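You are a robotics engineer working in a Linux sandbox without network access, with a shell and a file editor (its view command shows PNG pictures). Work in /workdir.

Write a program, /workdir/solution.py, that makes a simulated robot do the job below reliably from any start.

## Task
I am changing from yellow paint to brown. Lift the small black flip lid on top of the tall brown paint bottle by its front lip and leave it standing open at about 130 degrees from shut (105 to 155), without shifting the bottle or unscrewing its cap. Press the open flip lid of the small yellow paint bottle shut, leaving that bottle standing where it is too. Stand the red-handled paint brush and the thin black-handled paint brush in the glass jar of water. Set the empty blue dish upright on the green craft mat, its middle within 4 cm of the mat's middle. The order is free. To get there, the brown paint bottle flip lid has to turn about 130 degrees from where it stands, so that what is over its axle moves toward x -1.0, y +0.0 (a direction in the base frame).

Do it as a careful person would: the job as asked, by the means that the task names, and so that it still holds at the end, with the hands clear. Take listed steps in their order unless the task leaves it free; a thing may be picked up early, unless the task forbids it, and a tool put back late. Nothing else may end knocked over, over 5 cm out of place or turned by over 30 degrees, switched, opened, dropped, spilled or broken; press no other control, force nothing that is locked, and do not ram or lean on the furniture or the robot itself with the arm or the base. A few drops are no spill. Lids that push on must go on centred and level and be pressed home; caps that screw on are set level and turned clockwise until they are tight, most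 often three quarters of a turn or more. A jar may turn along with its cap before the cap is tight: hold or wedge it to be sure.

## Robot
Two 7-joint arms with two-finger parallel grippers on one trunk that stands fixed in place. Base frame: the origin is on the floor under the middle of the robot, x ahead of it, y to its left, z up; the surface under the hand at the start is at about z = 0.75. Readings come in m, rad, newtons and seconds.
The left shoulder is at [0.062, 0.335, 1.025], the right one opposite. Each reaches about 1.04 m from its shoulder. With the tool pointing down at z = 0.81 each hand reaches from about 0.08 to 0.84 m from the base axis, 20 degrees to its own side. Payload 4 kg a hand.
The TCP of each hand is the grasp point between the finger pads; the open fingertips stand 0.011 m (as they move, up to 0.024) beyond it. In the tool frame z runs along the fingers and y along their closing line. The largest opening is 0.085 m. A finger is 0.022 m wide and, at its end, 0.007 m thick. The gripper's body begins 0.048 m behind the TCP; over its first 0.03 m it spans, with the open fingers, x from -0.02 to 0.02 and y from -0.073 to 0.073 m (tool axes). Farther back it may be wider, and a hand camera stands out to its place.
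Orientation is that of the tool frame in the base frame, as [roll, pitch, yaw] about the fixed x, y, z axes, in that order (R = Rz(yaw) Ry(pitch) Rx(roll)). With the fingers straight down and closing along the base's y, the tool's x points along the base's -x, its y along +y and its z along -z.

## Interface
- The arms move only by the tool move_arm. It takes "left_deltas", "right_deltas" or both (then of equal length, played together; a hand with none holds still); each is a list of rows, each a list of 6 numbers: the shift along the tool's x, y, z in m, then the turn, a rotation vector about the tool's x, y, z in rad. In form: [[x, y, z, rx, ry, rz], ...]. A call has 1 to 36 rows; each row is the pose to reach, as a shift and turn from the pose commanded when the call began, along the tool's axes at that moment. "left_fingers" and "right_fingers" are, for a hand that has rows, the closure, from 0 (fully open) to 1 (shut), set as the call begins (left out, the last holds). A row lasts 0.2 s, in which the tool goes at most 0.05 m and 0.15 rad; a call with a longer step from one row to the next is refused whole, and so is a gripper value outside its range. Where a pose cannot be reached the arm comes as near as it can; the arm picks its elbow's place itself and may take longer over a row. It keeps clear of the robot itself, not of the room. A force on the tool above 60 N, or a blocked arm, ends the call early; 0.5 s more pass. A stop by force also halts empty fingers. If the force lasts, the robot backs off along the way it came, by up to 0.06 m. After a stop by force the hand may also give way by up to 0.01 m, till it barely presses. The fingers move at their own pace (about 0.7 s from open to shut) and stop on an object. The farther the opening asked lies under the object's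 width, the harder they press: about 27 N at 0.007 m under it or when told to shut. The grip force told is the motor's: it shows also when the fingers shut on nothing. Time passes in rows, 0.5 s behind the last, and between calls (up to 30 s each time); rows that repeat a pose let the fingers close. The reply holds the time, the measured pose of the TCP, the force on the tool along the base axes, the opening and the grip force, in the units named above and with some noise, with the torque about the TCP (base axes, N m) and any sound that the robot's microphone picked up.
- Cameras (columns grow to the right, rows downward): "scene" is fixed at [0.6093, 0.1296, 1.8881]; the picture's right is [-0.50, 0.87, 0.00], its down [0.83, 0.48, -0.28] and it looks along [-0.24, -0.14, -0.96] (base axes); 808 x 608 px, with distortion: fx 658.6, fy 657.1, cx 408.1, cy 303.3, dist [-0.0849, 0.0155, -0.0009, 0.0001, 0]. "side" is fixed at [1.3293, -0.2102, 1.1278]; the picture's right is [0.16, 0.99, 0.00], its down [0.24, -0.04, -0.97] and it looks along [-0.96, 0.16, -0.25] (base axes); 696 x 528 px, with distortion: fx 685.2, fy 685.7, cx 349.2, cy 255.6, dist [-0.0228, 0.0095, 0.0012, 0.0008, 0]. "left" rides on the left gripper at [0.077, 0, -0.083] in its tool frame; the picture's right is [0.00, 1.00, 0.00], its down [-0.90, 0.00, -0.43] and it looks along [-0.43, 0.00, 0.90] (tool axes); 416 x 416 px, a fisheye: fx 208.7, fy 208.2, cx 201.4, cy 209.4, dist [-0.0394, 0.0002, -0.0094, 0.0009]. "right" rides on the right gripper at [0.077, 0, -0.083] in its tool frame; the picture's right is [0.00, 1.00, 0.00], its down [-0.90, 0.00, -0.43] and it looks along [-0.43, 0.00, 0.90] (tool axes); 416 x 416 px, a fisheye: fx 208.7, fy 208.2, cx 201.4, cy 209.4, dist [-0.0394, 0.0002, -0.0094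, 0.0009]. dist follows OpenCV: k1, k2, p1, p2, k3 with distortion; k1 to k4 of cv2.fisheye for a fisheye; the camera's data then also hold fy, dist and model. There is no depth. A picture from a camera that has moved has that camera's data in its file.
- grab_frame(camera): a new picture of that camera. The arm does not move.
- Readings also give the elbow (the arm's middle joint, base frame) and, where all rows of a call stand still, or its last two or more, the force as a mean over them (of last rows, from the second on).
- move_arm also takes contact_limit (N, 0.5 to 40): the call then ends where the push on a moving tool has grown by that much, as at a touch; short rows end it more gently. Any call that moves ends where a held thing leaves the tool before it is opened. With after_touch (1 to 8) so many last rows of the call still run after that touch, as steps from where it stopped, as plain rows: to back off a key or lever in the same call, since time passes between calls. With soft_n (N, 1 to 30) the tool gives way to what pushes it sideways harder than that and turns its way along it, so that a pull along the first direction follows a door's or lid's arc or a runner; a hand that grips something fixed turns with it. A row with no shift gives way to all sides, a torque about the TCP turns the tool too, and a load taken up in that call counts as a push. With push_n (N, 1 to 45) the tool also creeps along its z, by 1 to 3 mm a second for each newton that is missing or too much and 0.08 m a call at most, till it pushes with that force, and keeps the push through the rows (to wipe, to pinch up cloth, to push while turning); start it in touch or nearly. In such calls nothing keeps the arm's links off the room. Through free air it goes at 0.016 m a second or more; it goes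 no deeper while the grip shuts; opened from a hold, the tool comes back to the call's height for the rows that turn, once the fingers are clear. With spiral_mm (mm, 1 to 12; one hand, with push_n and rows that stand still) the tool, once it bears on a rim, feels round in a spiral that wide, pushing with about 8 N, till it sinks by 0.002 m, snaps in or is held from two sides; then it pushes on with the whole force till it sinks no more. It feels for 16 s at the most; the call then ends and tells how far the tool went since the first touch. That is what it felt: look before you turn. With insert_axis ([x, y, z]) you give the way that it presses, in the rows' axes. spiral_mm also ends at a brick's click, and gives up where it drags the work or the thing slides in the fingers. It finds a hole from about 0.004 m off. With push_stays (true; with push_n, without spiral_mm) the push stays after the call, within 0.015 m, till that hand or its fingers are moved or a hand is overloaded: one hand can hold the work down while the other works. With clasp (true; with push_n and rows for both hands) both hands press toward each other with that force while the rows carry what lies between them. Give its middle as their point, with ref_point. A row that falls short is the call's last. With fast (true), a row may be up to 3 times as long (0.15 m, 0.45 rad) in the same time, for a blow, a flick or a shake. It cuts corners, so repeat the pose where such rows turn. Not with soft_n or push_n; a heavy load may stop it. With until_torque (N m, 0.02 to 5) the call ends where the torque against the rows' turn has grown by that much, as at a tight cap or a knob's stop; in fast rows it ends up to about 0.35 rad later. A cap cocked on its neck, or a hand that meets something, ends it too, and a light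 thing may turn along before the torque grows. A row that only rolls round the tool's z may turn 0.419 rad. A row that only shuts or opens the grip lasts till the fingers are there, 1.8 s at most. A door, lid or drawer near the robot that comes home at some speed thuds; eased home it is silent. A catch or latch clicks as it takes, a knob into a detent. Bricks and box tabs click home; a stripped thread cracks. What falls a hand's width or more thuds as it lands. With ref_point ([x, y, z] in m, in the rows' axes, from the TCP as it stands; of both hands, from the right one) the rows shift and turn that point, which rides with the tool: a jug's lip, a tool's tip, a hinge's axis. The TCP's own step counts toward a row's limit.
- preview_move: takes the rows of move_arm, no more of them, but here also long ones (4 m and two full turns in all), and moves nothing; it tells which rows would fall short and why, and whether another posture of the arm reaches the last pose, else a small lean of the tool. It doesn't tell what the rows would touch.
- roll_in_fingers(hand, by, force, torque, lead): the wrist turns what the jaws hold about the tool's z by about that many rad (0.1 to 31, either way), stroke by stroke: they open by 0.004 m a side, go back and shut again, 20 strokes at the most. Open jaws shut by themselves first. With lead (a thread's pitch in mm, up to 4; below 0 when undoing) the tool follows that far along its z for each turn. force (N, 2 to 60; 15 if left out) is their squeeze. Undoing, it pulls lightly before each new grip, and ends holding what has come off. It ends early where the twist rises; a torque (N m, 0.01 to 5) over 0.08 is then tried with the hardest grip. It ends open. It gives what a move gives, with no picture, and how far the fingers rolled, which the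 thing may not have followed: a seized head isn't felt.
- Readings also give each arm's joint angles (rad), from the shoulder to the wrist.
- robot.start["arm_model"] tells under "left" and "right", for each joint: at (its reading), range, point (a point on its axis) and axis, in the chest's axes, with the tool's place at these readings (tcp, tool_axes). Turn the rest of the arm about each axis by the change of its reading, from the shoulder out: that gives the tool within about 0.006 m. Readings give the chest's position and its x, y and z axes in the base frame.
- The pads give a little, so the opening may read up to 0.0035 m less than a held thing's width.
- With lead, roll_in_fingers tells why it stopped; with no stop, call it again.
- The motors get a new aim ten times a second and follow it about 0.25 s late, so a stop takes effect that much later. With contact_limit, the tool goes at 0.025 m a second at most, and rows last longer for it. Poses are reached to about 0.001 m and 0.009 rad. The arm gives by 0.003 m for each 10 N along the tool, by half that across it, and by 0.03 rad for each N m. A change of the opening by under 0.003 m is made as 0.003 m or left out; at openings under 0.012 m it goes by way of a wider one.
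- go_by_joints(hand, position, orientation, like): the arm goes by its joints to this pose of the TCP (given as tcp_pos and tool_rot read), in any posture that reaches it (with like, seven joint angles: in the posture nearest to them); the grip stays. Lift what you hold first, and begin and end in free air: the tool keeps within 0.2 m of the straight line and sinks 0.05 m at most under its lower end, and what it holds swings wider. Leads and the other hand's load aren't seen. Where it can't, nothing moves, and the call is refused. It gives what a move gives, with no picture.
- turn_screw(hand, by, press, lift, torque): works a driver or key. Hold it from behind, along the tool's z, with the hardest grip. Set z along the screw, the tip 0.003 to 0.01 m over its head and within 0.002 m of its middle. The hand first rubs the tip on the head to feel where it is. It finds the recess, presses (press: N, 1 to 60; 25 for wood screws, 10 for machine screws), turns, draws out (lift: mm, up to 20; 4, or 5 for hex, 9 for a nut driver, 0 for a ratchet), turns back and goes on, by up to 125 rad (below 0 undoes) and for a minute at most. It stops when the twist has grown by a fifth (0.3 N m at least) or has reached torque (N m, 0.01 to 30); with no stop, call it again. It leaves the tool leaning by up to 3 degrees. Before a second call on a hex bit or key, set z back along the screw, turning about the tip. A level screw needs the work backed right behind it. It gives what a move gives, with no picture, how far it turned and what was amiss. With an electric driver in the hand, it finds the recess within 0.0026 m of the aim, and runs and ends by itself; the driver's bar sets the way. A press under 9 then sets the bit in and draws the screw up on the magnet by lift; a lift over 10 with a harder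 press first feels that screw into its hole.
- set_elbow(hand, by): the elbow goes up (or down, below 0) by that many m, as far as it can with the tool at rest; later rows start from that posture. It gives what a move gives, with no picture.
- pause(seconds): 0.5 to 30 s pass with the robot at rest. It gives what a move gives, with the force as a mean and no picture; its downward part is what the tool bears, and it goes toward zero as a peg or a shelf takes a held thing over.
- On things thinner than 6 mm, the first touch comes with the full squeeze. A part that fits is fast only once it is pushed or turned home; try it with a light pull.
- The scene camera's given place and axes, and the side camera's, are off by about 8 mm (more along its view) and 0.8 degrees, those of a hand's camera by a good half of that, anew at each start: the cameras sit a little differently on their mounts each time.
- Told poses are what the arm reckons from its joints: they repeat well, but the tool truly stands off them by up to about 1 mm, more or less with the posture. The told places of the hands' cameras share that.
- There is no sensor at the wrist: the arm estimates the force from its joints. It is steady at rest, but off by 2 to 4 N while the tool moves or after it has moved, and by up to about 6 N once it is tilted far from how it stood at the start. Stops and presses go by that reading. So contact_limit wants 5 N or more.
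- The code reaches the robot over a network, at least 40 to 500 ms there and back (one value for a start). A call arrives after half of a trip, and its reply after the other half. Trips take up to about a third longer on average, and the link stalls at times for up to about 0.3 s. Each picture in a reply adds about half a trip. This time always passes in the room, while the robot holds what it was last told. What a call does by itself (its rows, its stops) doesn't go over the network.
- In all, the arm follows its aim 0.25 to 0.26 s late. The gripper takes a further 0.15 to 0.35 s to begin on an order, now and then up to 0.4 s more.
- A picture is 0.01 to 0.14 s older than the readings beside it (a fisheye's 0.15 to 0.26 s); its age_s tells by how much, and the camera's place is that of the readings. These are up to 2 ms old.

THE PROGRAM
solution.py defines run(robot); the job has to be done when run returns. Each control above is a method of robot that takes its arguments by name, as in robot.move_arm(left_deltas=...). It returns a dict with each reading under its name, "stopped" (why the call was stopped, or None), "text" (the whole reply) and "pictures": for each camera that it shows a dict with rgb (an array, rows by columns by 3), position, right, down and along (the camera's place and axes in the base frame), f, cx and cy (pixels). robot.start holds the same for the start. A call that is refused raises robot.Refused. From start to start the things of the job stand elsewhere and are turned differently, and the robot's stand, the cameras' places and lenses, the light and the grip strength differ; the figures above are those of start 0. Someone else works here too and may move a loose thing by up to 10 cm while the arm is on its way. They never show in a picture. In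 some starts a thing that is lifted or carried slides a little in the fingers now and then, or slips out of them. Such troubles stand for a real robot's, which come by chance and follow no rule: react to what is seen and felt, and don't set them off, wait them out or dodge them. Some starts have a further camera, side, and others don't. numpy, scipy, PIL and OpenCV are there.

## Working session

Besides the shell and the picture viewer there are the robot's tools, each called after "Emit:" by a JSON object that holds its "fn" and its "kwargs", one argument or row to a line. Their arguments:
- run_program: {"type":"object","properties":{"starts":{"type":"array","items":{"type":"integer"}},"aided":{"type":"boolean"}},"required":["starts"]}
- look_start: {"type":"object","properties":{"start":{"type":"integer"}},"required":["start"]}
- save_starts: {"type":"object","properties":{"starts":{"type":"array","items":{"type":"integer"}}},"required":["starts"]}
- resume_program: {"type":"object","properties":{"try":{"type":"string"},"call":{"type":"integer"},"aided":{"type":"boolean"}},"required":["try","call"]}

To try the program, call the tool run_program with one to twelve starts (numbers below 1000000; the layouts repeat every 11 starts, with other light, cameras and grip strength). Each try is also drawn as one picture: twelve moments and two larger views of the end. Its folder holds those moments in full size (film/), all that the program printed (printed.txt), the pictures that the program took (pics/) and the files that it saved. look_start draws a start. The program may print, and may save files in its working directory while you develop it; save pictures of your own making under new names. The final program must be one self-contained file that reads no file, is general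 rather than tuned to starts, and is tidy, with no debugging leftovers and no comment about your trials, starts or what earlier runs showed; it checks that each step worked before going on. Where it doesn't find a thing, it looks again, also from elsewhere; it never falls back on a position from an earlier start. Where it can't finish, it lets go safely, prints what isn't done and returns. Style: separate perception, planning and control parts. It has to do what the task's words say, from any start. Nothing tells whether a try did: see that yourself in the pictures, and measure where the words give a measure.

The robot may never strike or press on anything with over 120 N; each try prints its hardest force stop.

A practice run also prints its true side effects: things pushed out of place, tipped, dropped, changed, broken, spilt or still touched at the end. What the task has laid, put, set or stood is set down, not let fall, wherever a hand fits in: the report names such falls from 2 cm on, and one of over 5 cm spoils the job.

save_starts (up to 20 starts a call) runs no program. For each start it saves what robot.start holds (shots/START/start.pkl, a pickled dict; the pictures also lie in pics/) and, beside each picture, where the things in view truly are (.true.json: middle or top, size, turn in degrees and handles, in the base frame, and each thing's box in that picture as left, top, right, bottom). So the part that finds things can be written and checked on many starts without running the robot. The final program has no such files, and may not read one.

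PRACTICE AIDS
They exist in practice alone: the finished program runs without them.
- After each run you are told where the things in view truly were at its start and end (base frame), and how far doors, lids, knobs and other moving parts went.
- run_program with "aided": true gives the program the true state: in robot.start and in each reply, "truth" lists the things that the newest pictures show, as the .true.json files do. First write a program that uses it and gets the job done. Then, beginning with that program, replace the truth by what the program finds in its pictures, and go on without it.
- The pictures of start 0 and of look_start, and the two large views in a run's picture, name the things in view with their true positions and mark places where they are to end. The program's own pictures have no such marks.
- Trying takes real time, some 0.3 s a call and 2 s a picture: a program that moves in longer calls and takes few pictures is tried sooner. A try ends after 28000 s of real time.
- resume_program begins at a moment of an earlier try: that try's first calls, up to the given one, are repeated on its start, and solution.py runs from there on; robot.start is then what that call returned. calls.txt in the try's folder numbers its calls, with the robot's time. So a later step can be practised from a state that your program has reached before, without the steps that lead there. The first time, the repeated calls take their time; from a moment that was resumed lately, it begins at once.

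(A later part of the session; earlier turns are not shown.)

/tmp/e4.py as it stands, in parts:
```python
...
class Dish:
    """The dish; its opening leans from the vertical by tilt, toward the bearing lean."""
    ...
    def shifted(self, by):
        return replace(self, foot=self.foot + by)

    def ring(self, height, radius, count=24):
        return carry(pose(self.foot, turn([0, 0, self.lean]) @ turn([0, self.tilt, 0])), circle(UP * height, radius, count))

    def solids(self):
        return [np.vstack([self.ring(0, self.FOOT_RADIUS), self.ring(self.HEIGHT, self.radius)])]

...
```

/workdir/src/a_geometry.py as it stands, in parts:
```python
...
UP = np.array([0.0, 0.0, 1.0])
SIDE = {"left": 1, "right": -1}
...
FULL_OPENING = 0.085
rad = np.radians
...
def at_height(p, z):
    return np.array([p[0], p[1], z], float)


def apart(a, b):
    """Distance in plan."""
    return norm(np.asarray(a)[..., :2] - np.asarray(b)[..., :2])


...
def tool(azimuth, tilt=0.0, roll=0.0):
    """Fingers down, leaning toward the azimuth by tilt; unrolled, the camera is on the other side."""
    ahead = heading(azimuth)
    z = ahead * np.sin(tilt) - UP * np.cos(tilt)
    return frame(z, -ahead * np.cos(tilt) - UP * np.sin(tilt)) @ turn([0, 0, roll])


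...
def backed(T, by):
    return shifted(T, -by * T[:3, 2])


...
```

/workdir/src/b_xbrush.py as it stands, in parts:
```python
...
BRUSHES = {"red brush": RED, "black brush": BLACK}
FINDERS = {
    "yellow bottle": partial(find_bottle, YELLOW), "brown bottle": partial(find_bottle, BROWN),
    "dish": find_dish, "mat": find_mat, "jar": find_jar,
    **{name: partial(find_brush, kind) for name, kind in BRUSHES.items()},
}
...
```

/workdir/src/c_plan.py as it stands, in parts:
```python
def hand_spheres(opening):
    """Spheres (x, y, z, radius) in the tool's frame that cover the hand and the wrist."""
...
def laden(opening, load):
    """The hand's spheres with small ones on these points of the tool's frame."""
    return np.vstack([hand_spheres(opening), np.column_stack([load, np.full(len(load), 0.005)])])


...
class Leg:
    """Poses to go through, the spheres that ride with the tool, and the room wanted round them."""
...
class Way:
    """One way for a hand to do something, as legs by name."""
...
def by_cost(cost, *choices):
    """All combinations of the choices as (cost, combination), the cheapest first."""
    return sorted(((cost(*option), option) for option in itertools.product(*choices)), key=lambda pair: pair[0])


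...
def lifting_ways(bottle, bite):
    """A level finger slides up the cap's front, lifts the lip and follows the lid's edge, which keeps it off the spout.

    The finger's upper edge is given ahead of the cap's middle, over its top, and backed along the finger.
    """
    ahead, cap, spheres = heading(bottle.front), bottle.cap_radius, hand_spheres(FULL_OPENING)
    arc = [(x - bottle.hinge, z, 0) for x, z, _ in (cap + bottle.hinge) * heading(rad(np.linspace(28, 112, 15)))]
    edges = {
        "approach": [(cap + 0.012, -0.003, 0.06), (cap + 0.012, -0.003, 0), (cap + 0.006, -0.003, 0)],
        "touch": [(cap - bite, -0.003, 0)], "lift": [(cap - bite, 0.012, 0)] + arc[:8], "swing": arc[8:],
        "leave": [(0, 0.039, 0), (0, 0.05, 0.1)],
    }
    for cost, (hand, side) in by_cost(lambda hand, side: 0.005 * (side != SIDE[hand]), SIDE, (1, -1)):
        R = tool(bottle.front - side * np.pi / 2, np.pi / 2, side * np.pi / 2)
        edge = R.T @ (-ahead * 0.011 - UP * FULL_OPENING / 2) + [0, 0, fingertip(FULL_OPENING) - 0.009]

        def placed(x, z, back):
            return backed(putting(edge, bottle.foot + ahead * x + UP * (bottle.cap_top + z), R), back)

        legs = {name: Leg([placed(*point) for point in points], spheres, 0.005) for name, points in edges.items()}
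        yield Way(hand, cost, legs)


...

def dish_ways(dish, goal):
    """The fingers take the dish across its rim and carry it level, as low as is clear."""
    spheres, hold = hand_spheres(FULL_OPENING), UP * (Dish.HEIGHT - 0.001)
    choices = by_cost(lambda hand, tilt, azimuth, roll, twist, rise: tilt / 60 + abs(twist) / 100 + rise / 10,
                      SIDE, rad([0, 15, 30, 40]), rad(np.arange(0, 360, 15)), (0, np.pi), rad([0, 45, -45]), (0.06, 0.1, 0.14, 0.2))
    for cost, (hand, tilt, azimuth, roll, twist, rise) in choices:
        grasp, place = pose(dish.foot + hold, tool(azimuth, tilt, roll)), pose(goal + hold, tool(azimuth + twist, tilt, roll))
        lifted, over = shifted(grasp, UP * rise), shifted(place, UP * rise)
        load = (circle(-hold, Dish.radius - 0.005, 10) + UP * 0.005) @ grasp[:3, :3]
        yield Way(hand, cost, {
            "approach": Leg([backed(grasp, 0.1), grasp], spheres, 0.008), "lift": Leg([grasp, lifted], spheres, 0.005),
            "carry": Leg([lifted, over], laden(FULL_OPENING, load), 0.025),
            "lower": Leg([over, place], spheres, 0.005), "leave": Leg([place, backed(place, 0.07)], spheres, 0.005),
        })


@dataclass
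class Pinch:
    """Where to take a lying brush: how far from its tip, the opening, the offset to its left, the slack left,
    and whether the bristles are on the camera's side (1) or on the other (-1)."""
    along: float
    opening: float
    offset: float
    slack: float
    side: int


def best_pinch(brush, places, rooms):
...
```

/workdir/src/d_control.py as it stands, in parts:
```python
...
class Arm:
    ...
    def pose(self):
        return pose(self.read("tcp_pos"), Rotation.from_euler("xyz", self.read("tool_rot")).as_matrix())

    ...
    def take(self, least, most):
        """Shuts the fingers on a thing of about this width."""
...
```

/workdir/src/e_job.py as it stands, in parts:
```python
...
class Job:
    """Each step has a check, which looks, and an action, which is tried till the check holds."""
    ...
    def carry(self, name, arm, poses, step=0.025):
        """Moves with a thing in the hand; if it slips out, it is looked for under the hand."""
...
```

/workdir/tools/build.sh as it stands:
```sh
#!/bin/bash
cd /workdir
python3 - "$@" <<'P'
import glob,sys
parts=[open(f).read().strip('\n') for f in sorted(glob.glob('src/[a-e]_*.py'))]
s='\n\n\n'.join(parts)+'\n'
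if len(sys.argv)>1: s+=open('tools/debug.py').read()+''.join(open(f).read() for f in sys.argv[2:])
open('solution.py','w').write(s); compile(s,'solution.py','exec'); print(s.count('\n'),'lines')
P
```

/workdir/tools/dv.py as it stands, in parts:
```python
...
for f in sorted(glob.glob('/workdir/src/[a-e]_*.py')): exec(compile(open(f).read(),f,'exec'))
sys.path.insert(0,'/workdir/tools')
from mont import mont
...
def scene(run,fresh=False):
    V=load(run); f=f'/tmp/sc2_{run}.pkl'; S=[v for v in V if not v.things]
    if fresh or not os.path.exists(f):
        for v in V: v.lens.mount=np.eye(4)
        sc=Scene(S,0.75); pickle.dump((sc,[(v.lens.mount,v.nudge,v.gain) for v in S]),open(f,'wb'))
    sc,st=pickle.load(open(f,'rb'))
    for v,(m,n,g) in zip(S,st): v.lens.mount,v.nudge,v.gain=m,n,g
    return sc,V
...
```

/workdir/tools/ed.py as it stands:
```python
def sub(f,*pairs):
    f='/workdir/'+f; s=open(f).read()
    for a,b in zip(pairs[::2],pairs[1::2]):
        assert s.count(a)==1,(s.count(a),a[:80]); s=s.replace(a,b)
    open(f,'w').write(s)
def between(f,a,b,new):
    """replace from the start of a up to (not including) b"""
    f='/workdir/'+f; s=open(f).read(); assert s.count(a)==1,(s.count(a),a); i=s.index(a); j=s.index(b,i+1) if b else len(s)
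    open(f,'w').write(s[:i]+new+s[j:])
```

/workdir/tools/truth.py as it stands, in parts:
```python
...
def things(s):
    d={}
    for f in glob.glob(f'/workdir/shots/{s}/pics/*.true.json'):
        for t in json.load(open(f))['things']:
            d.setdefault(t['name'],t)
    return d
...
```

```bash
cd /workdir; cat src/e_job.py
```

```text
# ======================================================================================
# The job
# ======================================================================================

TABLE = 0.75
ATTEMPTS = 6
PATIENCE = 3000
HOLD_OFF = 20
ANY_FRONT = rad(np.arange(0, 360, 15))
TOLD_OPENING = np.array([-1.0, 0.0, 0.0])


class Job:
    """Each step has a check, which looks, and an action, which is tried till the check holds."""

    def __init__(self, robot):
        self.readings = dict(robot.start)
        self.arms = {hand: Arm(robot, hand, self.readings) for hand in SIDE}
        self.kinematics = {hand: arm.kinematics for hand, arm in self.arms.items()}
        self.scene = None
        self.recent = {}
        self.way, self.failed = None, []
        self.lifts = self.missed_pinches = 0
        self.steps = {
            "shut the yellow bottle's lid": (self.yellow_is_shut, partial(self.shut_lid, "yellow bottle")),
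            "set the dish on the mat": (self.dish_is_on_mat, self.move_dish),
            "open the brown bottle's lid": (self.brown_is_open, self.open_brown),
            **{f"stand the {name} in the jar": (partial(self.is_standing, name), partial(self.stand_brush, name))
               for name in ("red brush", "black brush")},
        }

    @property
    def table(self):
        return self.scene.table if self.scene else TABLE

    # ---- getting about and looking

    def park(self, hand):
        if not self.arms[hand].is_at(parked(hand, self.table), 0.02):
            self.arms[hand].travel([parked(hand, self.table)], self.table)

    def withdraw(self):
        for arm in self.arms.values():
            arm.withdraw(self.table)

    def look(self, arm):
        view = arm.look()
        if self.scene:
            self.scene.mosaic.match(view)
        return view

    def look_from(self, hand, poses):
        """Views from those of the poses that the arm can get to."""
        arm, views = self.arms[hand], []
        self.park(OTHER[hand])
        if arm.read("grip_width") < FULL_OPENING - 0.003:
            arm.grip(FULL_OPENING)
        for T in map(arm.kinematics.spanned, poses):
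            with noted("Taking a view"):
                if views and norm(turn_vector(T[:3, :3].T @ arm.pose[:3, :3])) < 0.1:
                    arm.move([T])
                else:
                    arm.travel([T], self.table)
                views.append(self.look(arm))
        if len(views) < 2:
            raise Fault("the camera can't get there")
        return views

    def survey(self, aside=(0, 0, 0)):
        return [view for hand in SIDE for view in self.look_from(hand, survey_poses(hand, self.table, aside))]

    def find(self, name, near=None):
        """Looks closely where a thing was, then all over the table; keeps what it finds and returns the close views."""
        things, finder = self.scene.things, FINDERS[name]
        if name in self.recent:
            return self.recent[name]
        near = things[name].foot if near is None and things[name] else near
        searches = [(0.03, 0.03, 0), (-0.02, -0.02, -0.03)]
        for _ in range(5):
            thing = None
            if near is not None:
                height = self.table + (0.34 if name in ("jar", "mat") else 0.295)
                views = self.look_from(nearer_hand(near), close_poses(nearer_hand(near), near, height))
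                thing = finder(views, self.table, near, 0.2)
                if thing and apart(thing.foot, near) < 0.04:
                    things[name], self.recent[name] = thing, views
                    return views
            if thing is None and not searches:
                break
            thing = thing or finder(self.survey(searches.pop(0)), self.table, *WORKSPACE)
            near = thing.foot if thing else None
        raise Lost(f"the {name} isn't found")

    def plan(self, ways, without, beside=None):
        surfaces = np.vstack([self.scene.surfaces(without)] + ([beside.surfaces()] if beside else []))
        way = choose(ways, surfaces, self.table, self.kinematics, self.failed)
        if way is None:
            raise Fault(f"there is no clear way to handle the {without}")
        return way

    def begin(self, way, opening=FULL_OPENING):
        """Takes the way's hand to its first pose and returns the arm."""
        arm, self.way = self.arms[way.hand], way
        if abs(arm.read("grip_width") - opening) > 0.003:
            arm.grip(opening)
        arm.travel(way.poses, self.table)
        return arm

    # ---- the lids

    def lid_swing(self, name, fronts):
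        views = self.find(name)
        bottle = fit_lid(self.scene.things[name], views, fronts)
        if bottle is None:
            raise Fault(f"the {name}'s lid doesn't show plainly")
        self.scene.things[name] = bottle
        return np.degrees(bottle.swing)

    @contextmanager
    def steadied(self, name, way, toward, opening):
        """Brings both hands to a bottle and yields the way's arm and the other, which holds the bottle meanwhile."""
        bottle = self.scene.things[name]
        width = 2 * bottle.radius
        steadying = self.plan(holding_ways(bottle, OTHER[way.hand], toward), name, beside=way)
        self.park(way.hand)
        holder, worker = self.begin(steadying, width + BERTH), self.begin(way, opening)
        outlines = Outlines([self.look(holder), self.look(worker)], bottle.foot + UP * bottle.cap_top, 0.045, blackness)
        if outlines.crops and outlines.shares(bottle.top()[:1]).max() < 0.45:
            raise Fault(f"the {name} has moved")
        self.way = steadying
        holder.move(steadying["approach"][1:], 0.005, guard=8)
        holder.take(width - 0.006, width + 0.004)
        self.way = None
        try:
            yield worker, holder
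        finally:
            worker.withdraw(self.table)
            holder.bear(0)
        holder.release(width + BERTH)

    def yellow_is_shut(self):
        return self.lid_swing("yellow bottle", ANY_FRONT) < 8

    def shut_lid(self, name):
        way = self.plan(shutting_ways(self.scene.things[name]), name)
        with self.steadied(name, way, bearing(way.poses[0][:3, 0]), opening=0) as (arm, holder):
            holder.bear(4)
            arm.move(way["approach"][1:], 0.005, guard=8)
            arm.feel(way["sweep"], 12, 0.003)
            for force in (8, 16):
                if "click" not in arm.readings["text"]:
                    arm.feel(way["press"], force, 0.001)

    def brown_is_open(self):
        return 112 < self.lid_swing("brown bottle", ANY_FRONT) < 148

    def open_brown(self):
        name = "brown bottle"
        bottle = self.scene.things[name]
        if bottle.swing > rad(130):
            return self.shut_lid(name)
        shut, bite = bottle.swing < rad(8), 0.0017 if bottle.swing < rad(30) else -0.002
        if shut:
            # Lip and hinge look much alike when shut: the side that the task tells is tried first.
            if (heading(bottle.front) @ TOLD_OPENING > 0.7) == (self.lifts % 5 < 3):
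                self.lid_swing(name, [bottle.front + np.pi])
            bottle, bite = self.scene.things[name], bite + 0.0012 * min(self.lifts, 2)
        way = self.plan(lifting_ways(bottle, bite), name)
        toward = bearing(-way.poses[0][:3, 2]) - SIDE[way.hand] * rad(HOLD_OFF)
        with self.steadied(name, way, toward, opening=FULL_OPENING) as (arm, holder):
            arm.move(way["approach"][1:], 0.005, guard=10)
            try:
                holder.bear(20)
                arm.move(way["touch"], 0.002, guard=18)
                self.lifts += shut
                if shut and arm.pry(0.011) < 3:
                    raise Fault("the finger missed the lip")
                arm.move(way["lift"], 0.002, guard=18)
                arm.move(way["swing"], 0.002, guard=12)
            except Fault:
                arm.lean(heading(bottle.front) * 0.025)
                raise
            arm.move(way["leave"], 0.01)

    # ---- the dish

    def dish_is_on_mat(self):
        self.find("mat")
        self.find("dish")
        return apart(self.scene.things["dish"].foot, self.scene.things["mat"].foot) < 0.025

    def move_dish(self):
        dish, mat = self.scene.things["dish"], self.scene.things["mat"]
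        way = self.plan(dish_ways(dish, mat.foot + UP * Mat.HEIGHT), "dish")
        self.park(OTHER[way.hand])
        arm = self.begin(way)
        grasp = way["approach"][-1]
        arm.move([backed(grasp, 0.03)], 0.005, guard=7)
        if not dish.shows_in(self.look(arm)):
            raise Fault("the dish has moved")
        arm.move([grasp], 0.005, guard=7)
        arm.take(2 * Dish.radius - 0.006, 2 * Dish.radius + 0.004)
        place = way["lower"][-1]
        self.carry("dish", arm, way["lift"][1:] + way["carry"][1:] + [shifted(place, UP * 0.025)])
        if not arm.feel([shifted(place, -UP * 0.008)], 5):
            raise Fault("the dish met no mat")
        arm.release(FULL_OPENING)
        self.scene.things["dish"] = Dish(mat.foot)

    def carry(self, name, arm, poses, step=0.025):
        """Moves with a thing in the hand; if it slips out, it is looked for under the hand."""
        try:
            arm.move(poses, step)
        finally:
            if not arm.trail:
                thing = self.scene.things[name]
                self.scene.things[name] = thing.shifted(at_height(arm.pose[:3, 3] - thing.foot, 0))

    # ---- the brushes

    def is_standing(self, name):
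        views = self.find("jar")
        brush = find_standing(BRUSHES[name], views, self.scene.things["jar"])
        if brush:
            self.scene.things[name] = brush
        return brush is not None

    def stand_brush(self, name):
        views, brush = self.find(name), self.scene.things[name]
        pinch = best_pinch(brush, HANDLE, finger_room(brush, views, HANDLE))
        if pinch.slack < 0.0035 + 0.002 * self.missed_pinches:
            at_neck = best_pinch(brush, NECK, finger_room(brush, views, NECK))
            if at_neck.slack > pinch.slack:
                return self.lay_clear(name, at_neck)
        jar = self.scene.things["jar"]
        way = self.plan(standing_ways(brush, pinch, jar, self.kinematics), name)
        arm, held = self.take_brush(name, way)
        self.carry(name, arm, way["lift"] + way["carry"][1:])
        seen = find_jar([self.look(arm)], self.table, jar.foot, 0.12)
        if seen and apart(seen.foot, jar.foot) > 0.008:
            raise Fault("the jar has moved")
        self.carry(name, arm, way["swing"][1:])
        as_held = brush_frame(pinched(brush, way.pinch), UP) @ np.linalg.inv(brush_frame(held, UP))
        over, entry, end = (T @ as_held for T in way["lower"])
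        arm.move([over, entry], 0.004, guard=6)
        for force in (5, 7):
            if arm.pose[2, 3] > end[2, 3] + 0.01:
                arm.feel([shifted(end, -UP * 0.01)], force, 0.004)
        if arm.pose[2, 3] > end[2, 3] + 0.02:
            raise Fault("the brush met something on its way into the jar")
        arm.release(RELEASE)

    def take_brush(self, name, way):
        """Takes a lying brush; returns the arm and the brush in the tool's frame."""
        self.park(OTHER[way.hand])
        arm = self.begin(way)
        view = self.look(arm)
        brush = fit_brush(self.scene.things[name], [view])
        if brush_score(brush, [view], 0, brush.length, share=0.4) < 0.35:
            raise Fault(f"the {name} has moved")
        places = np.array([way.pinch.along])
        pinch = replace(best_pinch(brush, places, finger_room(brush, [view], places)), side=way.pinch.side)
        grasp = pinch_pose(brush, pinch, arm.kinematics)
        arm.grip(pinch.opening)
        arm.move([backed(grasp, 0.025)], 0.015)
        arm.feel([backed(grasp, -0.02)], 5)
        held = brush.moved(np.linalg.inv(arm.pose))
        if held.at(pinch.along)[2] > fingertip(pinch.opening) - 0.0015:
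            self.missed_pinches += 1
            raise Fault("a finger came down on something")
        arm.take(0.002, 0.013)
        return arm, replace(held, tip=held.tip * [1, 0, 1], axis=unit(held.axis * [1, 0, 1]))

    def lay_clear(self, name, pinch):
        """Takes a brush whose handle is hemmed in by its neck, and lays it where the handle is free."""
        way = self.plan(laying_ways(self.scene.things[name], pinch, self.scene, self.kinematics), name)
        arm, held = self.take_brush(name, way)
        place = way["lower"][-1]
        self.carry(name, arm, way["lift"] + way["carry"][1:] + [shifted(place, UP * 0.012)])
        if not arm.feel([shifted(place, -UP * 0.018)], 5):
            raise Fault("the brush met no table")
        self.scene.things[name] = held.moved(arm.pose)
        arm.release(0.016)

    # ---- the whole

    def complete(self, step):
        """Tries a step till its check holds; returns how many tries that took, or None if it never held."""
        check, act = self.steps[step]
        self.failed, self.missed_pinches = [], 0
        for attempt in range(ATTEMPTS + 1):
            self.way = None
            try:
                if check():
                    return attempt
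                if attempt == ATTEMPTS or self.readings["time"] > PATIENCE:
                    return None
                act()
            except Fault as fault:
                print(f"Trying to {step}: {fault}")
                if isinstance(fault, Lost):
                    return None
                if self.way:
                    self.failed.append((self.way, 1.0 if isinstance(fault, OutOfReach) else 0.01))
            self.recent = {}
            self.withdraw()
        return None

    def run(self):
        """Goes through the steps, and again till a round finds nothing to do; returns those not done."""
        undone, given_up = list(self.steps), []
        try:
            self.scene = Scene(self.survey(), self.table)
            for _ in range(4):
                tries = {step: self.complete(step) for step in self.steps if given_up.count(step) < 2}
                given_up += [step for step in tries if tries[step] is None]
                undone = [step for step in self.steps if tries.get(step) is None]
                if all(count == 0 for count in tries.values()):
                    break
            for hand in SIDE:
                self.park(hand)
        except Fault as fault:
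            print(f"Stopped: {fault}")
        finally:
            self.withdraw()
        return undone


def run(robot):
    undone = Job(robot).run()
    print("Not done: " + "; ".join(undone) if undone else "The job is done.")
```

```bash
cd /workdir; cat src/b_xbrush.py src/c_kin.py
```

```text
@dataclass(frozen=True)
class Brush:
    """A paint brush, or an array of guesses at one; axis runs from the bristles' tip to the handle's end."""
    length: float
    head: float
    thick: float
    thin: float
    colour: object
    tip: np.ndarray = None
    axis: np.ndarray = None
    LYING = 0.004

    @property
    def foot(self):
        return self.at(self.length / 2)

    def at(self, along):
        return self.tip + np.asarray(along)[..., None] * self.axis

    def girth(self, along):
        """The radius at this distance from the tip."""
        return np.interp(along, [self.head + 0.02, self.length], [self.thick / 2, self.thin / 2])

    def moved(self, T):
        return replace(self, tip=carry(T, self.tip), axis=T[:3, :3] @ self.axis)

    def shifted(self, by):
        return replace(self, tip=self.tip + by)

    def solids(self):
        across = frame(self.axis, [0.3, 0.5, 0.8]).T
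        return [np.vstack([self.at(end) + circle(np.zeros(3), self.girth(end), 4) @ across for end in (0, self.length)])]


RED = Brush(length=0.19, head=0.05, thick=0.010, thin=0.005, colour=redness)
BLACK = Brush(length=0.18, head=0.05, thick=0.0075, thin=0.0035, colour=lack_of_red)


def ridge(middle, one_side, other_side):
    return np.tanh((middle - np.maximum(one_side, other_side)) / 0.2)


def brush_marks(brush, view, along):
    """How much each place stands out from both its sides as it should (past the ends, not), and whether it shows."""
    spine = brush.at(along)
    aside = unit(np.cross(brush.axis, spine - view.eye))
    wide = brush.girth(along) + np.where(along < 0.02, 0.007, 0.003)
    colours, seen = view.sample(spine + np.multiply.outer([0, -0.35, 0.35, -1, 1], aside * wide[:, None]))
    value = np.where(along < brush.head, lightness(colours), brush.colour(colours))
    marks = ridge(value[:3].mean(0), value[3], value[4])
    return np.where((along > 0) & (along < brush.length), marks, -np.maximum(marks, 0)), seen.all(0)


def brush_score(brush, views, start, end, step=0.002, share=1.0):
    """How well the views show this stretch of the brush, up to 1; this share of the stretch has to be in sight."""
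    along, scores = np.arange(start + step / 2, end, step), []
    for view in views:
        marks, seen = brush_marks(brush, view, along)
        scores.append(np.mean(marks * seen, -1) / np.maximum(np.mean(seen, -1), share))
    return np.mean(scores, 0)


def spot_brushes(kind, views, plan, z):
    """The few best thin level bars of the handle's colour that run on into a light head."""
    colours, count = fused(views, plan.points(z))
    shown = shrink(count >= min(len(views), 2), 6)
    layers = blur(np.dstack([kind.colour(colours), lightness(colours), ramp(colours @ LUMA, 200, 160), shown]), 0.7)
    side = int(np.hypot(*plan.shape))
    handle, head = int((kind.length - kind.head) / plan.cell), int(kind.head / plan.cell)
    flank, found = round((kind.thick / 2 + 0.003) / plan.cell), []
    for angle in rad(np.arange(0, 180, 2)):
        R = turn([0, 0, angle])[:2, :2]
        warp = np.column_stack([R, np.array(plan.shape[::-1]) / 2 - R @ [side / 2, side / 2]])
        turned = cv2.warpAffine(layers, warp, (side, side), flags=cv2.INTER_LINEAR | cv2.WARP_INVERSE_MAP)
        sides = np.roll(turned, flank, 0), np.roll(turned, -flank, 0)
        marks = ridge(turned, *sides) * np.minimum(*sides)[..., 3:]
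        marks[..., 0] *= 0.5 + 0.5 * np.maximum(*sides)[..., 2]
        bars = [cv2.blur(marks[..., i], (size, 1)) for i, size in enumerate((handle, head))]
        for way in (1, -1):
            score = np.roll(bars[0], -way * ((handle + head) // 2), 1) * (0.25 + np.maximum(bars[1], 0))
            row, column = np.unravel_index(score.argmax(), score.shape)
            x, y = warp @ [column - way * head / 2, row, 1]
            found.append((score[row, column], replace(kind, tip=plan.point(y, x, z), axis=way * heading(angle))))
    best = []
    for score, brush in sorted(found, key=lambda option: -option[0]):
        if score > 0.15 and all(apart(brush.tip, other.tip) > 0.025 or brush.axis @ other.axis < 0.95 for other in best):
            best.append(brush)
    return best[:3]


def find_brush(kind, views, table, centre, reach):
    """A brush that lies on the table or, if that fits plainly better, on something low."""
    plan, best, most = Plan(centre, np.add(reach, kind.length / 4), 0.0015), None, 0.65
    for rise in (Brush.LYING, 0.015, 0.03):
        for guess in spot_brushes(kind, views, plan, table + rise):
            near = [view for view in views if apart(view.eye, guess.foot) < 0.2]
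            flat = replace(guess, tip=at_height(guess.tip, table + Brush.LYING))
            for start, level, doubt in ((flat, True, 0), (guess, False, 0.07)) if near else ():
                brush = fit_brush(start, near, level)
                head, handle = (brush_score(brush, near, *ends) for ends in ((0, kind.head), (kind.head, kind.length)))
                score = np.sqrt(max(head, 0) * max(handle, 0)) - doubt
                if score > most and brush.at([0, kind.length])[:, 2].min() > table - 0.003:
                    best, most = brush, score
        if most > 0.75:
            break
    return best


def fit_brush(brush, views, level=True):
    """A lying brush fitted closely to the views; if level, the heights of its ends stay."""
    aside = unit(np.cross(UP, brush.axis))

    def changed(d):
        rises = (0, 0) if level else d[3:]
        tip = brush.tip + aside * d[0] + brush.axis * d[2] + UP * rises[0]
        end = brush.at(brush.length + d[2]) + aside * d[1] + UP * rises[1]
        return replace(brush, tip=tip, axis=unit(end - tip))

    steps = np.array([0.0015, 0.0015, 0.003] + [0.003, 0.003] * (not level))
    return changed(climb(lambda d: brush_score(changed(d), views, -0.012, brush.length + 0.012), steps))


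def find_standing(kind, views, jar):
    """A brush that stands on the jar's floor and leans on its rim."""
    floor, dry = jar.foot + UP * Jar.FLOOR, (kind.head + 0.02, kind.length)
    lean, skew, out = (grid.reshape(-1, 1) for grid in np.meshgrid(
        rad(np.arange(0, 360, 3)), rad(np.arange(-60, 61, 10)), (0.008, 0.017, 0.025)))
    tips = floor - heading(lean + skew) * out[..., None]
    crossings = jar.mouth + heading(lean) * (Jar.RIM - 0.006)
    best = brush_score(replace(kind, tip=tips, axis=unit(crossings - tips)), views, *dry, 0.004).argmax()

    def changed(d):
        off = tips[best, 0] + [*d[:2], 0] - floor
        tip = floor + unit(off) * min(norm(off), Jar.RIM)
        return replace(kind, tip=tip, axis=unit(crossings[best, 0] + [*d[2:], 0] - tip))

    brush = changed(climb(lambda d: brush_score(changed(d), views, *dry), np.array([0.003, 0.003, 0.001, 0.001])))
    return brush if brush_score(brush, views, *dry) > 0.55 else None


def finger_room(brush, views, along):
    """For each place along a lying brush, the bare width left and right of it over a finger's breadth."""
    run, off = np.arange(-0.02, brush.length + 0.02, 0.001), np.arange(0.0015, 0.025, 0.0005)
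    aside, rooms = unit(np.cross(UP, brush.axis)), []
    bleeding = np.interp(off, [0.003, 0.009], [1.0, 0.25])
    for side in (1, -1):
        points = brush.at(run)[:, None] + side * aside * (brush.girth(run)[:, None] + off)[..., None]
        taken = blur(foreign(fused(views, points)[0], tint=bleeding, shade=1.3), 1) > 1
        taken[:, :3] &= taken[:, 3:4]
        taken[:, -1] = True
        room = ndimage.median_filter(off[taken.argmax(1)], 3)
        rooms.append(np.interp(along, run, ndimage.minimum_filter1d(room, 25)))
    return np.array(rooms)


BRUSHES = {"red brush": RED, "black brush": BLACK}
FINDERS = {
    "yellow bottle": partial(find_bottle, YELLOW), "brown bottle": partial(find_bottle, BROWN),
    "dish": find_dish, "mat": find_mat, "jar": find_jar,
    **{name: partial(find_brush, kind) for name, kind in BRUSHES.items()},
}


class Scene:
    """What is known of the table: the job's things by name, and everything else as clutter."""

    def __init__(self, views, table):
        self.table = calibrate(views, table)
        self.mosaic = Mosaic(views, self.table)
        self.things = {name: finder(views, self.table, *WORKSPACE) for name, finder in FINDERS.items()}
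        plan, heights = standing_heights(views, self.mosaic)
        floor = plan.points(self.table)
        for thing in self.things.values():
            if hasattr(thing, "radius"):
                heights[apart(floor, thing.foot) < thing.radius + 0.008] = 0
        self.clutter = np.vstack([floor[heights > level] + UP * level for level in np.arange(0.004, 0.18, 0.006)])
        bare = (blur(foreign(self.mosaic.colours), 1) < 0.9) & (self.mosaic.count > 2)
        self.elbow_room = cv2.distanceTransform(bare.astype(np.uint8), cv2.DIST_L2, 5) * self.mosaic.plan.cell

    def surfaces(self, without):
        """Points on everything that stands on the table but the one thing."""
        solids = [solid for name, thing in self.things.items() if thing and name != without for solid in thing.solids()]
        return np.vstack([self.clutter] + [np.linspace(*np.split(solid, 2), 40).reshape(-1, 3) for solid in solids])

    def bare_round(self, points):
        """How far the bare table reaches round these points."""
        return self.mosaic.plan.read(self.elbow_room, points)


# ======================================================================================
# Planning
# ======================================================================================

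WRIST = 0.31
ARM_SPAN = 0.728
OVERHEAD = 0.24
FINGER = 0.007
RELEASE = 0.025
BERTH = 0.018
HANDLE = np.arange(0.124, 0.1561, 0.004)
NECK = np.arange(0.036, 0.0761, 0.004)

# For the left hand, mirrored for the right: where the camera is, where it looks, the tool's azimuth.
SURVEY = [
    ((0.32, 0.36), (0.50, 0.30), 90), ((0.30, 0.10), (0.45, 0.15), 40), ((0.50, 0.02), (0.52, 0.18), 90),
    ((0.48, 0.24), (0.48, 0.24), 110), ((0.68, 0.14), (0.68, 0.14), 150), ((0.72, 0.36), (0.72, 0.36), 190),
    ((0.52, 0.36), (0.66, 0.30), 240), ((0.50, 0.48), (0.50, 0.32), 130),
]


class Kinematics:
    """An arm's joints, solved with the elbow on top."""

    FREE = [0, 1, 3, 4, 5, 6]

    def __init__(self, start, hand):
        model = start["arm_model"][hand]
        chest = pose(start["chest position"], np.transpose(start["chest axes"]))
        self.zero = np.array(model["at"])
        self.low, self.high = np.transpose(model["range"])
        self.points = carry(chest, model["point"])
        self.axes = unit(np.array(model["axis"]) @ chest[:3, :3].T)
        self.tool = chest @ pose(model["tcp"], frame(model["tool_axes"][2], model["tool_axes"][0]))
        self.shoulder = self.points[1]

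    def forward(self, joints):
        """The tool's pose, and each joint's point and axis."""
        R, t = np.eye(3), np.zeros(3)
        points, axes = np.empty((7, 3)), np.empty((7, 3))
        for i, angle in enumerate(joints - self.zero):
            points[i], axes[i] = R @ self.points[i] + t, R @ self.axes[i]
            R = R @ turn(self.axes[i] * angle)
            t = points[i] - R @ self.points[i]
        return pose(t, R) @ self.tool, points, axes

    def spans(self, T):
        return 0.25 < norm(backed(T, WRIST)[:3, 3] - self.shoulder) < ARM_SPAN

    def spanned(self, T):
        """The pose, moved toward the shoulder or from it as little as the arm's length needs."""
        inward = unit(at_height(self.shoulder - backed(T, WRIST)[:3, 3], 0))
        options = (shifted(T, inward * by) for by in sorted(np.arange(-25, 50) / 100, key=abs))
        return next(filter(self.spans, options), T)

    def solve(self, T, joints):
        """The joint angles for a pose, found from these on and not held to their ranges, or None."""
        joints = joints.copy()
        for _ in range(60):
            now, points, axes = self.forward(joints)
            error = np.r_[T[:3, 3] - now[:3, 3], 0.3 * turn_vector(T[:3, :3] @ now[:3, :3].T)]
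            if norm(error) < 1e-3:
                return joints
            J = np.vstack([np.cross(axes, now[:3, 3] - points).T, 0.3 * axes.T])[:, self.FREE]
            step = np.linalg.solve(J.T @ J + 1e-4 * np.eye(6), J.T @ error)
            joints[self.FREE] += step / max(1.0, np.abs(step).max() / 0.4)
        return None

    def posture(self, poses, near):
        """(joint angles at the first pose, least room to a joint's end along the way), or None."""
        if not all(self.spans(T) for T in poses):
            return None
        facing = bearing(backed(poses[0], WRIST)[:3, 3] - self.shoulder) * self.axes[0, 2]
        track = [np.array([facing, 0.6, 0, 1.4, 0, 1.1, 0])]
        for T in [poses[0]] + through(poses, 0.08, 0.2):
            track.append(self.solve(T, track[-1]))
            if track[-1] is None:
                return None
        track, options = np.array(track[1:]), []
        if len(track) > 1 and np.abs(np.diff(track, axis=0)).max() > 1.0:
            return None
        for q in (track, track * [1, 1, 1, 1, 1, -1, 1] + [0, 0, 0, 0, np.pi, 0, np.pi]):
            q = q - 2 * np.pi * np.round((q.min(0) + q.max(0)) / (4 * np.pi))
            room = np.minimum(q - self.low, self.high - q).min()
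            options.append((min(room, 0.3) - 0.02 * np.abs(q[0] - near).sum(), room, q[0]))
        _, room, joints = max(options, key=lambda option: option[0])
        return (joints, room) if room > 0.03 else None
```

```bash
cd /workdir; cat src/d_control.py; cat tools/debug.py tools/only_brown.py tools/ed.py tools/lg.sh; ls runs | tail -30
```

```text
# ======================================================================================
# Control
# ======================================================================================


class Fault(Exception):
    """Something went other than planned; the step is to be looked at and tried again."""


class Lost(Fault):
    """A thing isn't to be seen anywhere."""


class OutOfReach(Fault):
    """The arm can't follow the way."""


@contextmanager
def noted(doing):
    """A fault in this block is told and passed over."""
    try:
        yield
    except Fault as fault:
        print(f"{doing}: {fault}")


class Arm:
    """One arm with its hand and camera."""

    GIVE = 0.00055

    def __init__(self, robot, hand, readings):
        self.robot, self.hand, self.readings = robot, hand, readings
        self.kinematics, self.lens = Kinematics(robot.start, hand), Lens()
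        self.trail = []
        self.opened, self.unloaded = FULL_OPENING, 0.0

    def read(self, name):
        return np.array(self.readings[f"{self.hand}_{name}"])

    @property
    def pose(self):
        return pose(self.read("tcp_pos"), Rotation.from_euler("xyz", self.read("tool_rot")).as_matrix())

    def call(self, name, **arguments):
        try:
            reply = getattr(self.robot, name)(**arguments)
        except self.robot.Refused as refusal:
            raise Fault(f"{name} was refused: {refusal}") from None
        self.readings.update(reply)
        return reply

    def rows(self, poses):
        steps = np.linalg.inv(self.pose) @ np.array(poses)
        return {f"{self.hand}_deltas": [np.r_[T[:3, 3], turn_vector(T[:3, :3])].tolist() for T in steps]}

    def is_at(self, T, within=0.008):
        off = np.linalg.inv(self.pose) @ T
        return norm(off[:3, 3]) < within and norm(turn_vector(off[:3, :3])) < 8 * within

    def play(self, poses, step, **options):
        """Goes through the poses; returns why it was stopped, if it was."""
        path = through([self.pose] + poses, step, min(6 * step, 0.12))
        for first in range(0, len(path), 24):
            part = path[first:first + 24]
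            reply = self.call("move_arm", **self.rows(part), **options)
            stopped = reply["stopped"]
            if self.trail and stopped and "left the tool" in reply["text"]:
                self.trail = []
                raise Fault("what the hand held has slipped out")
            if self.trail:
                self.trail += [self.pose] if stopped else part
            if stopped:
                return stopped
            if not self.is_at(part[-1]):
                raise OutOfReach("the arm fell short")
        return None

    def move(self, poses, step=0.03, guard=None):
        """A move on which nothing is to be met, or nothing harder than the guard in N."""
        stopped = self.play(poses, step, **({"contact_limit": guard} if guard else {}))
        if stopped:
            raise Fault(f"the hand was stopped: {stopped}")

    def feel(self, poses, force, step=0.002):
        """A slow move that ends at a touch; returns whether there was one."""
        return bool(self.play(poses, step, contact_limit=force))

    def lean(self, by):
        """Shifts the arm's aim; where something is in the way, the arm's give turns that into a push."""
        count = 1 + int(norm(by) / 0.004)
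        if self.call("move_arm", **self.rows([shifted(self.pose, by * (k + 1) / count) for k in range(count)]))["stopped"]:
            raise Fault("the hand was stopped")

    def bear(self, load):
        """Leans down or eases off, so that the hand pushes what it holds onto the table with about this many N."""
        self.lean(UP * self.GIVE * (self.read("force")[2] - self.unloaded - load))

    def pry(self, rise):
        """Pulls upward, harder step by step, till the hand has risen so far; returns the hardest pull in N."""
        height, rest, pulls = self.pose[2, 3], self.read("force")[2], []
        while len(pulls) < 12:
            self.lean(UP * 0.003)
            pulls.append(rest - self.read("force")[2])
            if self.pose[2, 3] > height + rise:
                return max(pulls)
        raise Fault("what the hand pulls at doesn't give")

    def grip(self, opening):
        """Sets the fingers and returns the opening that they came to."""
        closure = float(np.clip(1 - opening / FULL_OPENING, 0, 1))
        self.call("move_arm", **self.rows([self.pose] * 2), **{f"{self.hand}_fingers": closure})
        return float(self.read("grip_width"))

    def take(self, least, most):
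        """Shuts the fingers on a thing of about this width."""
        self.opened = float(self.read("grip_width"))
        width = self.grip(least - 0.006)
        if not least < width < most:
            self.grip(self.opened)
            raise Fault(f"the fingers came to {width:.3f} m, which isn't the thing's width")
        self.trail, self.unloaded = [self.pose], self.read("force")[2]

    def release(self, opening):
        self.trail = []
        self.grip(opening)

    def look(self):
        self.call("pause", seconds=0.5)
        return View(self.call("grab_frame", camera=self.hand)["pictures"][self.hand], self.lens, self.pose[:3, 3])

    def reaches(self, poses):
        path = through([self.pose] + poses, 0.1, 0.4)
        path = [path[i] for i in np.unique(np.linspace(0, len(path) - 1, 36).round().astype(int))]
        return "fall short" not in self.call("preview_move", **self.rows(path))["text"]

    def rise(self, table):
        above = overhead(self.pose, table)
        if not self.is_at(above):
            self.move([self.kinematics.spanned(above)])

    def swing(self, T, joints, tries=4):
        with warnings.catch_warnings():
            warnings.simplefilter("ignore")
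            angles = Rotation.from_matrix(T[:3, :3]).as_euler("xyz")
        try:
            self.call("go_by_joints", hand=self.hand, position=T[:3, 3].tolist(), orientation=angles.tolist(),
                      like=joints.tolist())
        except Fault:
            if tries == 1:
                raise
            self.swing(T, joints, tries - 1)

    def travel(self, poses, table):
        """Goes over everything to the first of the poses, in a posture that suits them all."""
        above = self.kinematics.spanned(overhead(poses[0], table))
        posture = self.kinematics.posture([above] + poses, self.read("joint angles"))
        if posture is None:
            raise OutOfReach("no posture reaches there")
        self.rise(table)
        try:
            self.swing(above, posture[0])
        except Fault:
            self.swing(parked(self.hand, table), posture[0])
            self.swing(above, posture[0])
        if not self.is_at(above) or len(poses) > 1 and not self.reaches(poses):
            raise OutOfReach("the way is out of reach")
        if not self.is_at(poses[0]):
            self.move(poses[:1])

    def put_back(self):
        """Takes what the hand holds back the way it came, and lets go where it was taken."""
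        start, trail = self.trail[0], self.trail[1:]
        back = [T for T in reversed(trail) if norm(T[:3, 3] - start[:3, 3]) > 0.025]
        if back:
            self.move(back + [shifted(start, UP * 0.02)])
        if not self.is_at(start, 0.003):
            self.feel([shifted(start, -UP * 0.004)], 6)
        self.release(self.opened)

    def withdraw(self, table):
        """Lets go safely, backs off along the fingers and rises."""
        if self.trail:
            with noted("Putting back"):
                self.put_back()
        if self.trail:
            with noted("Setting down"):
                self.feel([shifted(self.pose, -UP * (self.pose[2, 3] - table))], 6, 0.005)
            with noted("Letting go"):
                self.release(self.opened)
        if not self.is_at(overhead(self.pose, table - 0.05)):
            with noted("Backing off"):
                self.move([backed(self.pose, 0.05)])
        with noted("Rising"):
            self.rise(table)


# ---------------------------------------------------------------- development wrapper
import sys, time, pickle, traceback
np.set_printoptions(precision=4, suppress=True, linewidth=200)
class _Log:
    def append(self, s):
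        with open('log.txt', 'a') as f: f.write(s + '\n')
_LOG, _SHOTS, _STATE, _TRUTH = _Log(), [], {'n': 0}, {}
_CAP = 800
def _where():
    names = [f.name for f in traceback.extract_stack() if f.name in Job.__dict__ or f.name in Arm.__dict__]
    return '>'.join(n for n in names if n not in ('run', 'complete', 'call', 'play', 'look_from'))
_call = Arm.call
def call(self, name, **a):
    _STATE['n'] += 1
    try: r = _call(self, name, **a)
    except Fault as f:
        _LOG.append(f"{_STATE['n']} {self.hand} {name} {_where()} REFUSED {f}"); raise
    if _STATE['n'] > _CAP: raise KeyError('too many calls')
    moved = []
    for t in r.get('truth') or []:
        if t['name'].startswith('bare') or t['name'].endswith('bee'): continue
        o = _TRUTH.get(t['name']); _TRUTH[t['name']] = t
        if o and (norm(np.subtract(o['centre'], t['centre'])) > 0.0005 or abs(o.get('tilt', 0) - t.get('tilt', 0)) > 0.5):
            moved.append(f"{t['name'][:5]}~{t['name'][-3:]} {t['centre']} {t.get('tilt', t.get('now'))}")
    if moved: _LOG.append('      TRUE ' + '; '.join(moved))
    if self.trail or name == 'move_arm' and 'take' in _where():
        for t in r.get('truth') or []:
            if ('brush' in t['name'] and 'jar' not in t['name'] or 'dish' in t['name']) and norm(np.subtract(t['centre'], self.pose[:3, 3])) < 0.09:
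                _LOG.append(f"      HELD {t['name'][:5]} {(carry(np.linalg.inv(self.pose), t['centre']) * 1000).round(0)} tilt {t.get('tilt')}")
    if name == 'grab_frame':
        p = {k: v for k, v in r['pictures'][self.hand].items()}
        p['rgb'] = cv2.imencode('.png', np.asarray(p['rgb'], np.uint8))[1]
        _SHOTS.append(dict(p, hand=self.hand, T=self.pose, tag=_where(), n=_STATE['n'], truth=dict(_TRUTH), width=float(self.read('grip_width'))))
    if name not in ('pause', 'grab_frame'):
        txt = [l[:150] for l in r['text'].split('\n') if not l.startswith(('left_', 'right_', 'time', 'chest')) and 'joints allow' not in l and 'every row' not in l]
        _LOG.append(f"{_STATE['n']} t{self.readings['time']:.0f} {self.hand[0]} {name[:4]} {_where()} {self.pose[:3,3]} F{self.read('force')} w{self.read('grip_width')} {txt or ''}")
    return r
Arm.call = call
_look = Job.look
def look(self, arm):
    v = _look(self, arm)
    _SHOTS[-1].update(gain=v.gain, mount=v.lens.mount, things={k: _plain(t) for k, t in self.scene.things.items()} if self.scene else {})
    return v
Job.look = look
def _plain(t): return t and {k: v for k, v in t.__dict__.items() if k in ('foot', 'tip', 'axis', 'front', 'swing')}
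def _spy(owner, name, show):
    old = getattr(owner, name) if owner else globals()[name]
    def new(*a, **k):
        t0 = time.process_time(); r = old(*a, **k); _LOG.append(f"   # {name} {show(r, *a)} ({time.process_time() - t0:.0f}s)"); return r
    setattr(owner, name, new) if owner else globals().__setitem__(name, new)
_spy(Job, 'find', lambda r, s, n, *a: f"{n} {_plain(s.scene.things[n])}")
_spy(Job, 'lid_swing', lambda r, s, n, *a: f"{n} {r:.0f} front {np.degrees(s.scene.things[n].front):.0f} {s.scene.things[n].foot}")
_spy(Job, 'is_standing', lambda r, s, n: f"{n} {r} {_plain(s.scene.things[n])}")
_spy(Job, 'plan', lambda w, *a: f"{w.hand} cost {w.cost:.3f} z0 {w.poses[0][:3,2].round(2)} end {w.poses[-1][:3,3].round(3)} z {w.poses[-1][:3,2].round(2)}")
_spy(None, 'best_pinch', lambda p, *a: f"{p.along:.3f} open {p.opening:.4f} off {p.offset:.4f} slack {p.slack:.4f}")
_print = print
def print(*a):
    _LOG.append('!!! ' + ' '.join(map(str, a))); _print(f"[{_STATE['n']}]", *[str(x)[:130] for x in a])
_run = run
def run(robot):
    t0 = time.time()
    try: _run(robot); print('real %.0f cpu %.0f' % (time.time() - t0, time.process_time()))
    except Exception: print(traceback.format_exc()[-200:]); _LOG.append(traceback.format_exc())
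    finally:
        pickle.dump(dict(shots=_SHOTS), open('data.pkl', 'wb'))
_init = Job.__init__
def _only(self, robot):
    _init(self, robot); self.steps = {k: v for k, v in self.steps.items() if 'brown' in k or 'dish' in k}
Job.__init__ = _only
for _n in BRUSHES: del FINDERS[_n]
_CAP = 330
def sub(f,*pairs):
    f='/workdir/'+f; s=open(f).read()
    for a,b in zip(pairs[::2],pairs[1::2]):
        assert s.count(a)==1,(s.count(a),a[:80]); s=s.replace(a,b)
    open(f,'w').write(s)
def between(f,a,b,new):
    """replace from the start of a up to (not including) b"""
    f='/workdir/'+f; s=open(f).read(); assert s.count(a)==1,(s.count(a),a); i=s.index(a); j=s.index(b,i+1) if b else len(s)
    open(f,'w').write(s[:i]+new+s[j:])
#!/bin/bash
# lg.sh run from to
python3 - "$@" <<'P'
import sys,glob,re
f=glob.glob('/workdir/runs/'+sys.argv[1]+'*/log.txt')[0]; a,b=int(sys.argv[2]),int(sys.argv[3]); n=0
for l in open(f):
    m=re.match(r'(\d+) ',l)
    if m: n=int(m.group(1))
    if a<=n<=b and not (m and ('>find>' in l or 'survey' in l or '>park>' in l or ' prev ' in l and 'short' not in l) and 'REFUSED' not in l):
        l=re.sub(r'stopped in row (\d+) \(\w+ hand\): the force on the tool changed[^\']*',r'TOUCH\1',l.rstrip())
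        print(re.sub(r'\s+',' ',l).replace('array','').replace('np.float64','')[:230])
P
015_start47
016_start101
016_start102
016_start103
016_start58
017_start102
017_start104
017_start105
017_start106
017_start107
017_start108
017_start109
017_start110
017_start111
017_start112
018_start102
018_start104
018_start109
019_start113
019_start114
019_start115
019_start116
019_start117
019_start118
020_start117
021_start117
022_start113
022_start116
022_start117
022_start118
```

```bash
cd /workdir; cat > /tmp/e1.py <<'P'
import sys; sys.path.insert(0,'/workdir/tools')
from ed import *
between('src/c_plan.py','def dish_ways(','@dataclass\nclass Pinch','''def dish_ways(dish, goal):
    """The fingers take the dish across its rim, right it if it is tipped, and carry it as low as is clear."""
    spheres, rim = hand_spheres(FULL_OPENING), dish.ring(Dish.HEIGHT - 0.001, 0, 1)[0]
    hold = at_height(rim, max(rim[2], goal[2] + 0.016))
    outline = np.vstack([dish.ring(height, Dish.radius - 0.005, 10) for height in (0.005, Dish.HEIGHT - 0.005)])
    azimuths = [dish.lean + np.pi] if 0 < dish.tilt < np.pi else rad(np.arange(0, 360, 15))

    def price(hand, tilt, azimuth, roll, twist, rise):
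        return max(tilt, dish.tilt - tilt) / 60 + abs(twist) / 100 + rise / 10

    choices = by_cost(price, SIDE, rad([0, 15, 30, 40, 55, 70]), azimuths, (0, np.pi),
                      rad([0, 45, -45, 90, -90, 180]), (0.06, 0.1, 0.14, 0.2))
    for cost, (hand, tilt, azimuth, roll, twist, rise) in choices:
        grasp, R = pose(hold, tool(azimuth, tilt, roll)), tool(azimuth + twist, max(tilt - dish.tilt, rad(-55)), roll)
        corners = carry(np.linalg.inv(grasp), dish.solids()[0]) @ R.T
        place = pose(goal - at_height(corners.mean(0), corners[:, 2].min()), R)
        lifted, over = shifted(grasp, UP * rise), shifted(place, UP * rise)
        yield Way(hand, cost, {
            "approach": Leg([backed(grasp, 0.1), grasp], spheres, 0.008),
            "lift": Leg([grasp, lifted], spheres, 0.005),
            "carry": Leg([lifted, over], laden(FULL_OPENING, carry(np.linalg.inv(grasp), outline)), 0.025),
            "lower": Leg([over, place], spheres, 0.005),
            "leave": Leg([place, backed(place, 0.07)], spheres, 0.005),
        })


''')
sub('src/c_plan.py','np.linspace(28, 112, 15)','np.linspace(28, 115, 15)')
sub('src/e_job.py','''        return apart(self.scene.things["dish"].foot, self.scene.things["mat"].foot) < 0.025''',
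'''        dish, mat = self.scene.things["dish"], self.scene.things["mat"]
        return dish.tilt == 0 and apart(dish.foot, mat.foot) < 0.025''',
'arm.take(2 * Dish.radius - 0.006, 2 * Dish.radius + 0.004)','arm.take(2 * Dish.FOOT_RADIUS + 0.003, 2 * Dish.radius + 0.004)')
P
python3 /tmp/e1.py; cat > tools/only_dish.py <<'P'
_init = Job.__init__
def _only(self, robot):
    _init(self, robot); self.steps = {k: v for k, v in self.steps.items() if 'dish' in k}
Job.__init__ = _only
for _n in BRUSHES: del FINDERS[_n]
_CAP = 250
P
tools/build.sh debug tools/only_dish.py; sed -n 80,92p runs/022_start118/calls.txt; tools/lg.sh 022_start118 70 100
```

```text
1873 lines
80 159.5 s preview_move
81 161.2 s move_arm
82 164.6 s move_arm
83 165.8 s pause
84 166.0 s grab_frame
85 168.2 s move_arm
86 169.8 s move_arm
87 172.6 s move_arm
88 173.7 s move_arm
89 175.0 s move_arm
90 179.2 s go_by_joints
91 182.1 s go_by_joints
92 183.3 s pause
 # find dish {'foot': ([ 0.5557, -0.2944, 0.7506])} (0s)
 # plan right cost 0.010 z0 [ 0. 0. -1.] end [0.454 0.249 0.851] z [ 0. 0. -1.] (1s)
78 t156 r move move_dish>begin>travel>rise>move [ 0.5982 -0.316 1.0025] F[ 0.8 0.1 -0.3] w0.0853
79 t159 r go_b move_dish>begin>travel>swing [ 0.5554 -0.2947 1.0018] F[ 1.3 -0.3 0.5] w0.0853
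81 t161 r move move_dish>begin>travel>move [ 0.5557 -0.2944 0.8782] F[0.1 1.1 0.7] w0.0853
82 t165 r move move_dish>move [ 0.5558 -0.2941 0.8088] F[-0.4 -0.8 1.6] w0.0853
85 t168 r move move_dish>move [ 0.5554 -0.2942 0.7781] F[ 0.6 -0.4 2.4] w0.0853
 HELD flat [35. 56. 24.] tilt 90
 HELD blue [-1. 0. 14.] tilt 0
86 t170 r move move_dish>take>grip [ 0.5554 -0.2945 0.7785] F[1.2 0.3 2.5] w0.0712
 TRUE blue ~ish [0.534, -0.164, 0.781] 51; yello~ish [0.566, -0.204, 0.764] 0
87 t173 r move move_dish>carry>move [ 0.5302 -0.1561 0.8787] F[-0.5 0.9 0.2] w0.0603 ['stopped in row 11 (right hand): the held thing left the tool; the commanded pose is now the measured one']
!!! Trying to set the dish on the mat: what the hand held has slipped out
88 t174 r move withdraw>withdraw>move [ 0.5298 -0.1555 0.9293] F[ 0.6 0.5 -0.3] w0.0603
89 t175 r move withdraw>withdraw>rise>move [ 0.5297 -0.1557 1.0019] F[ 0.9 -0.1 -1.1] w0.0603
 # find mat {'foot': ([0.454 , 0.249 , 0.7506])} (0s)
```

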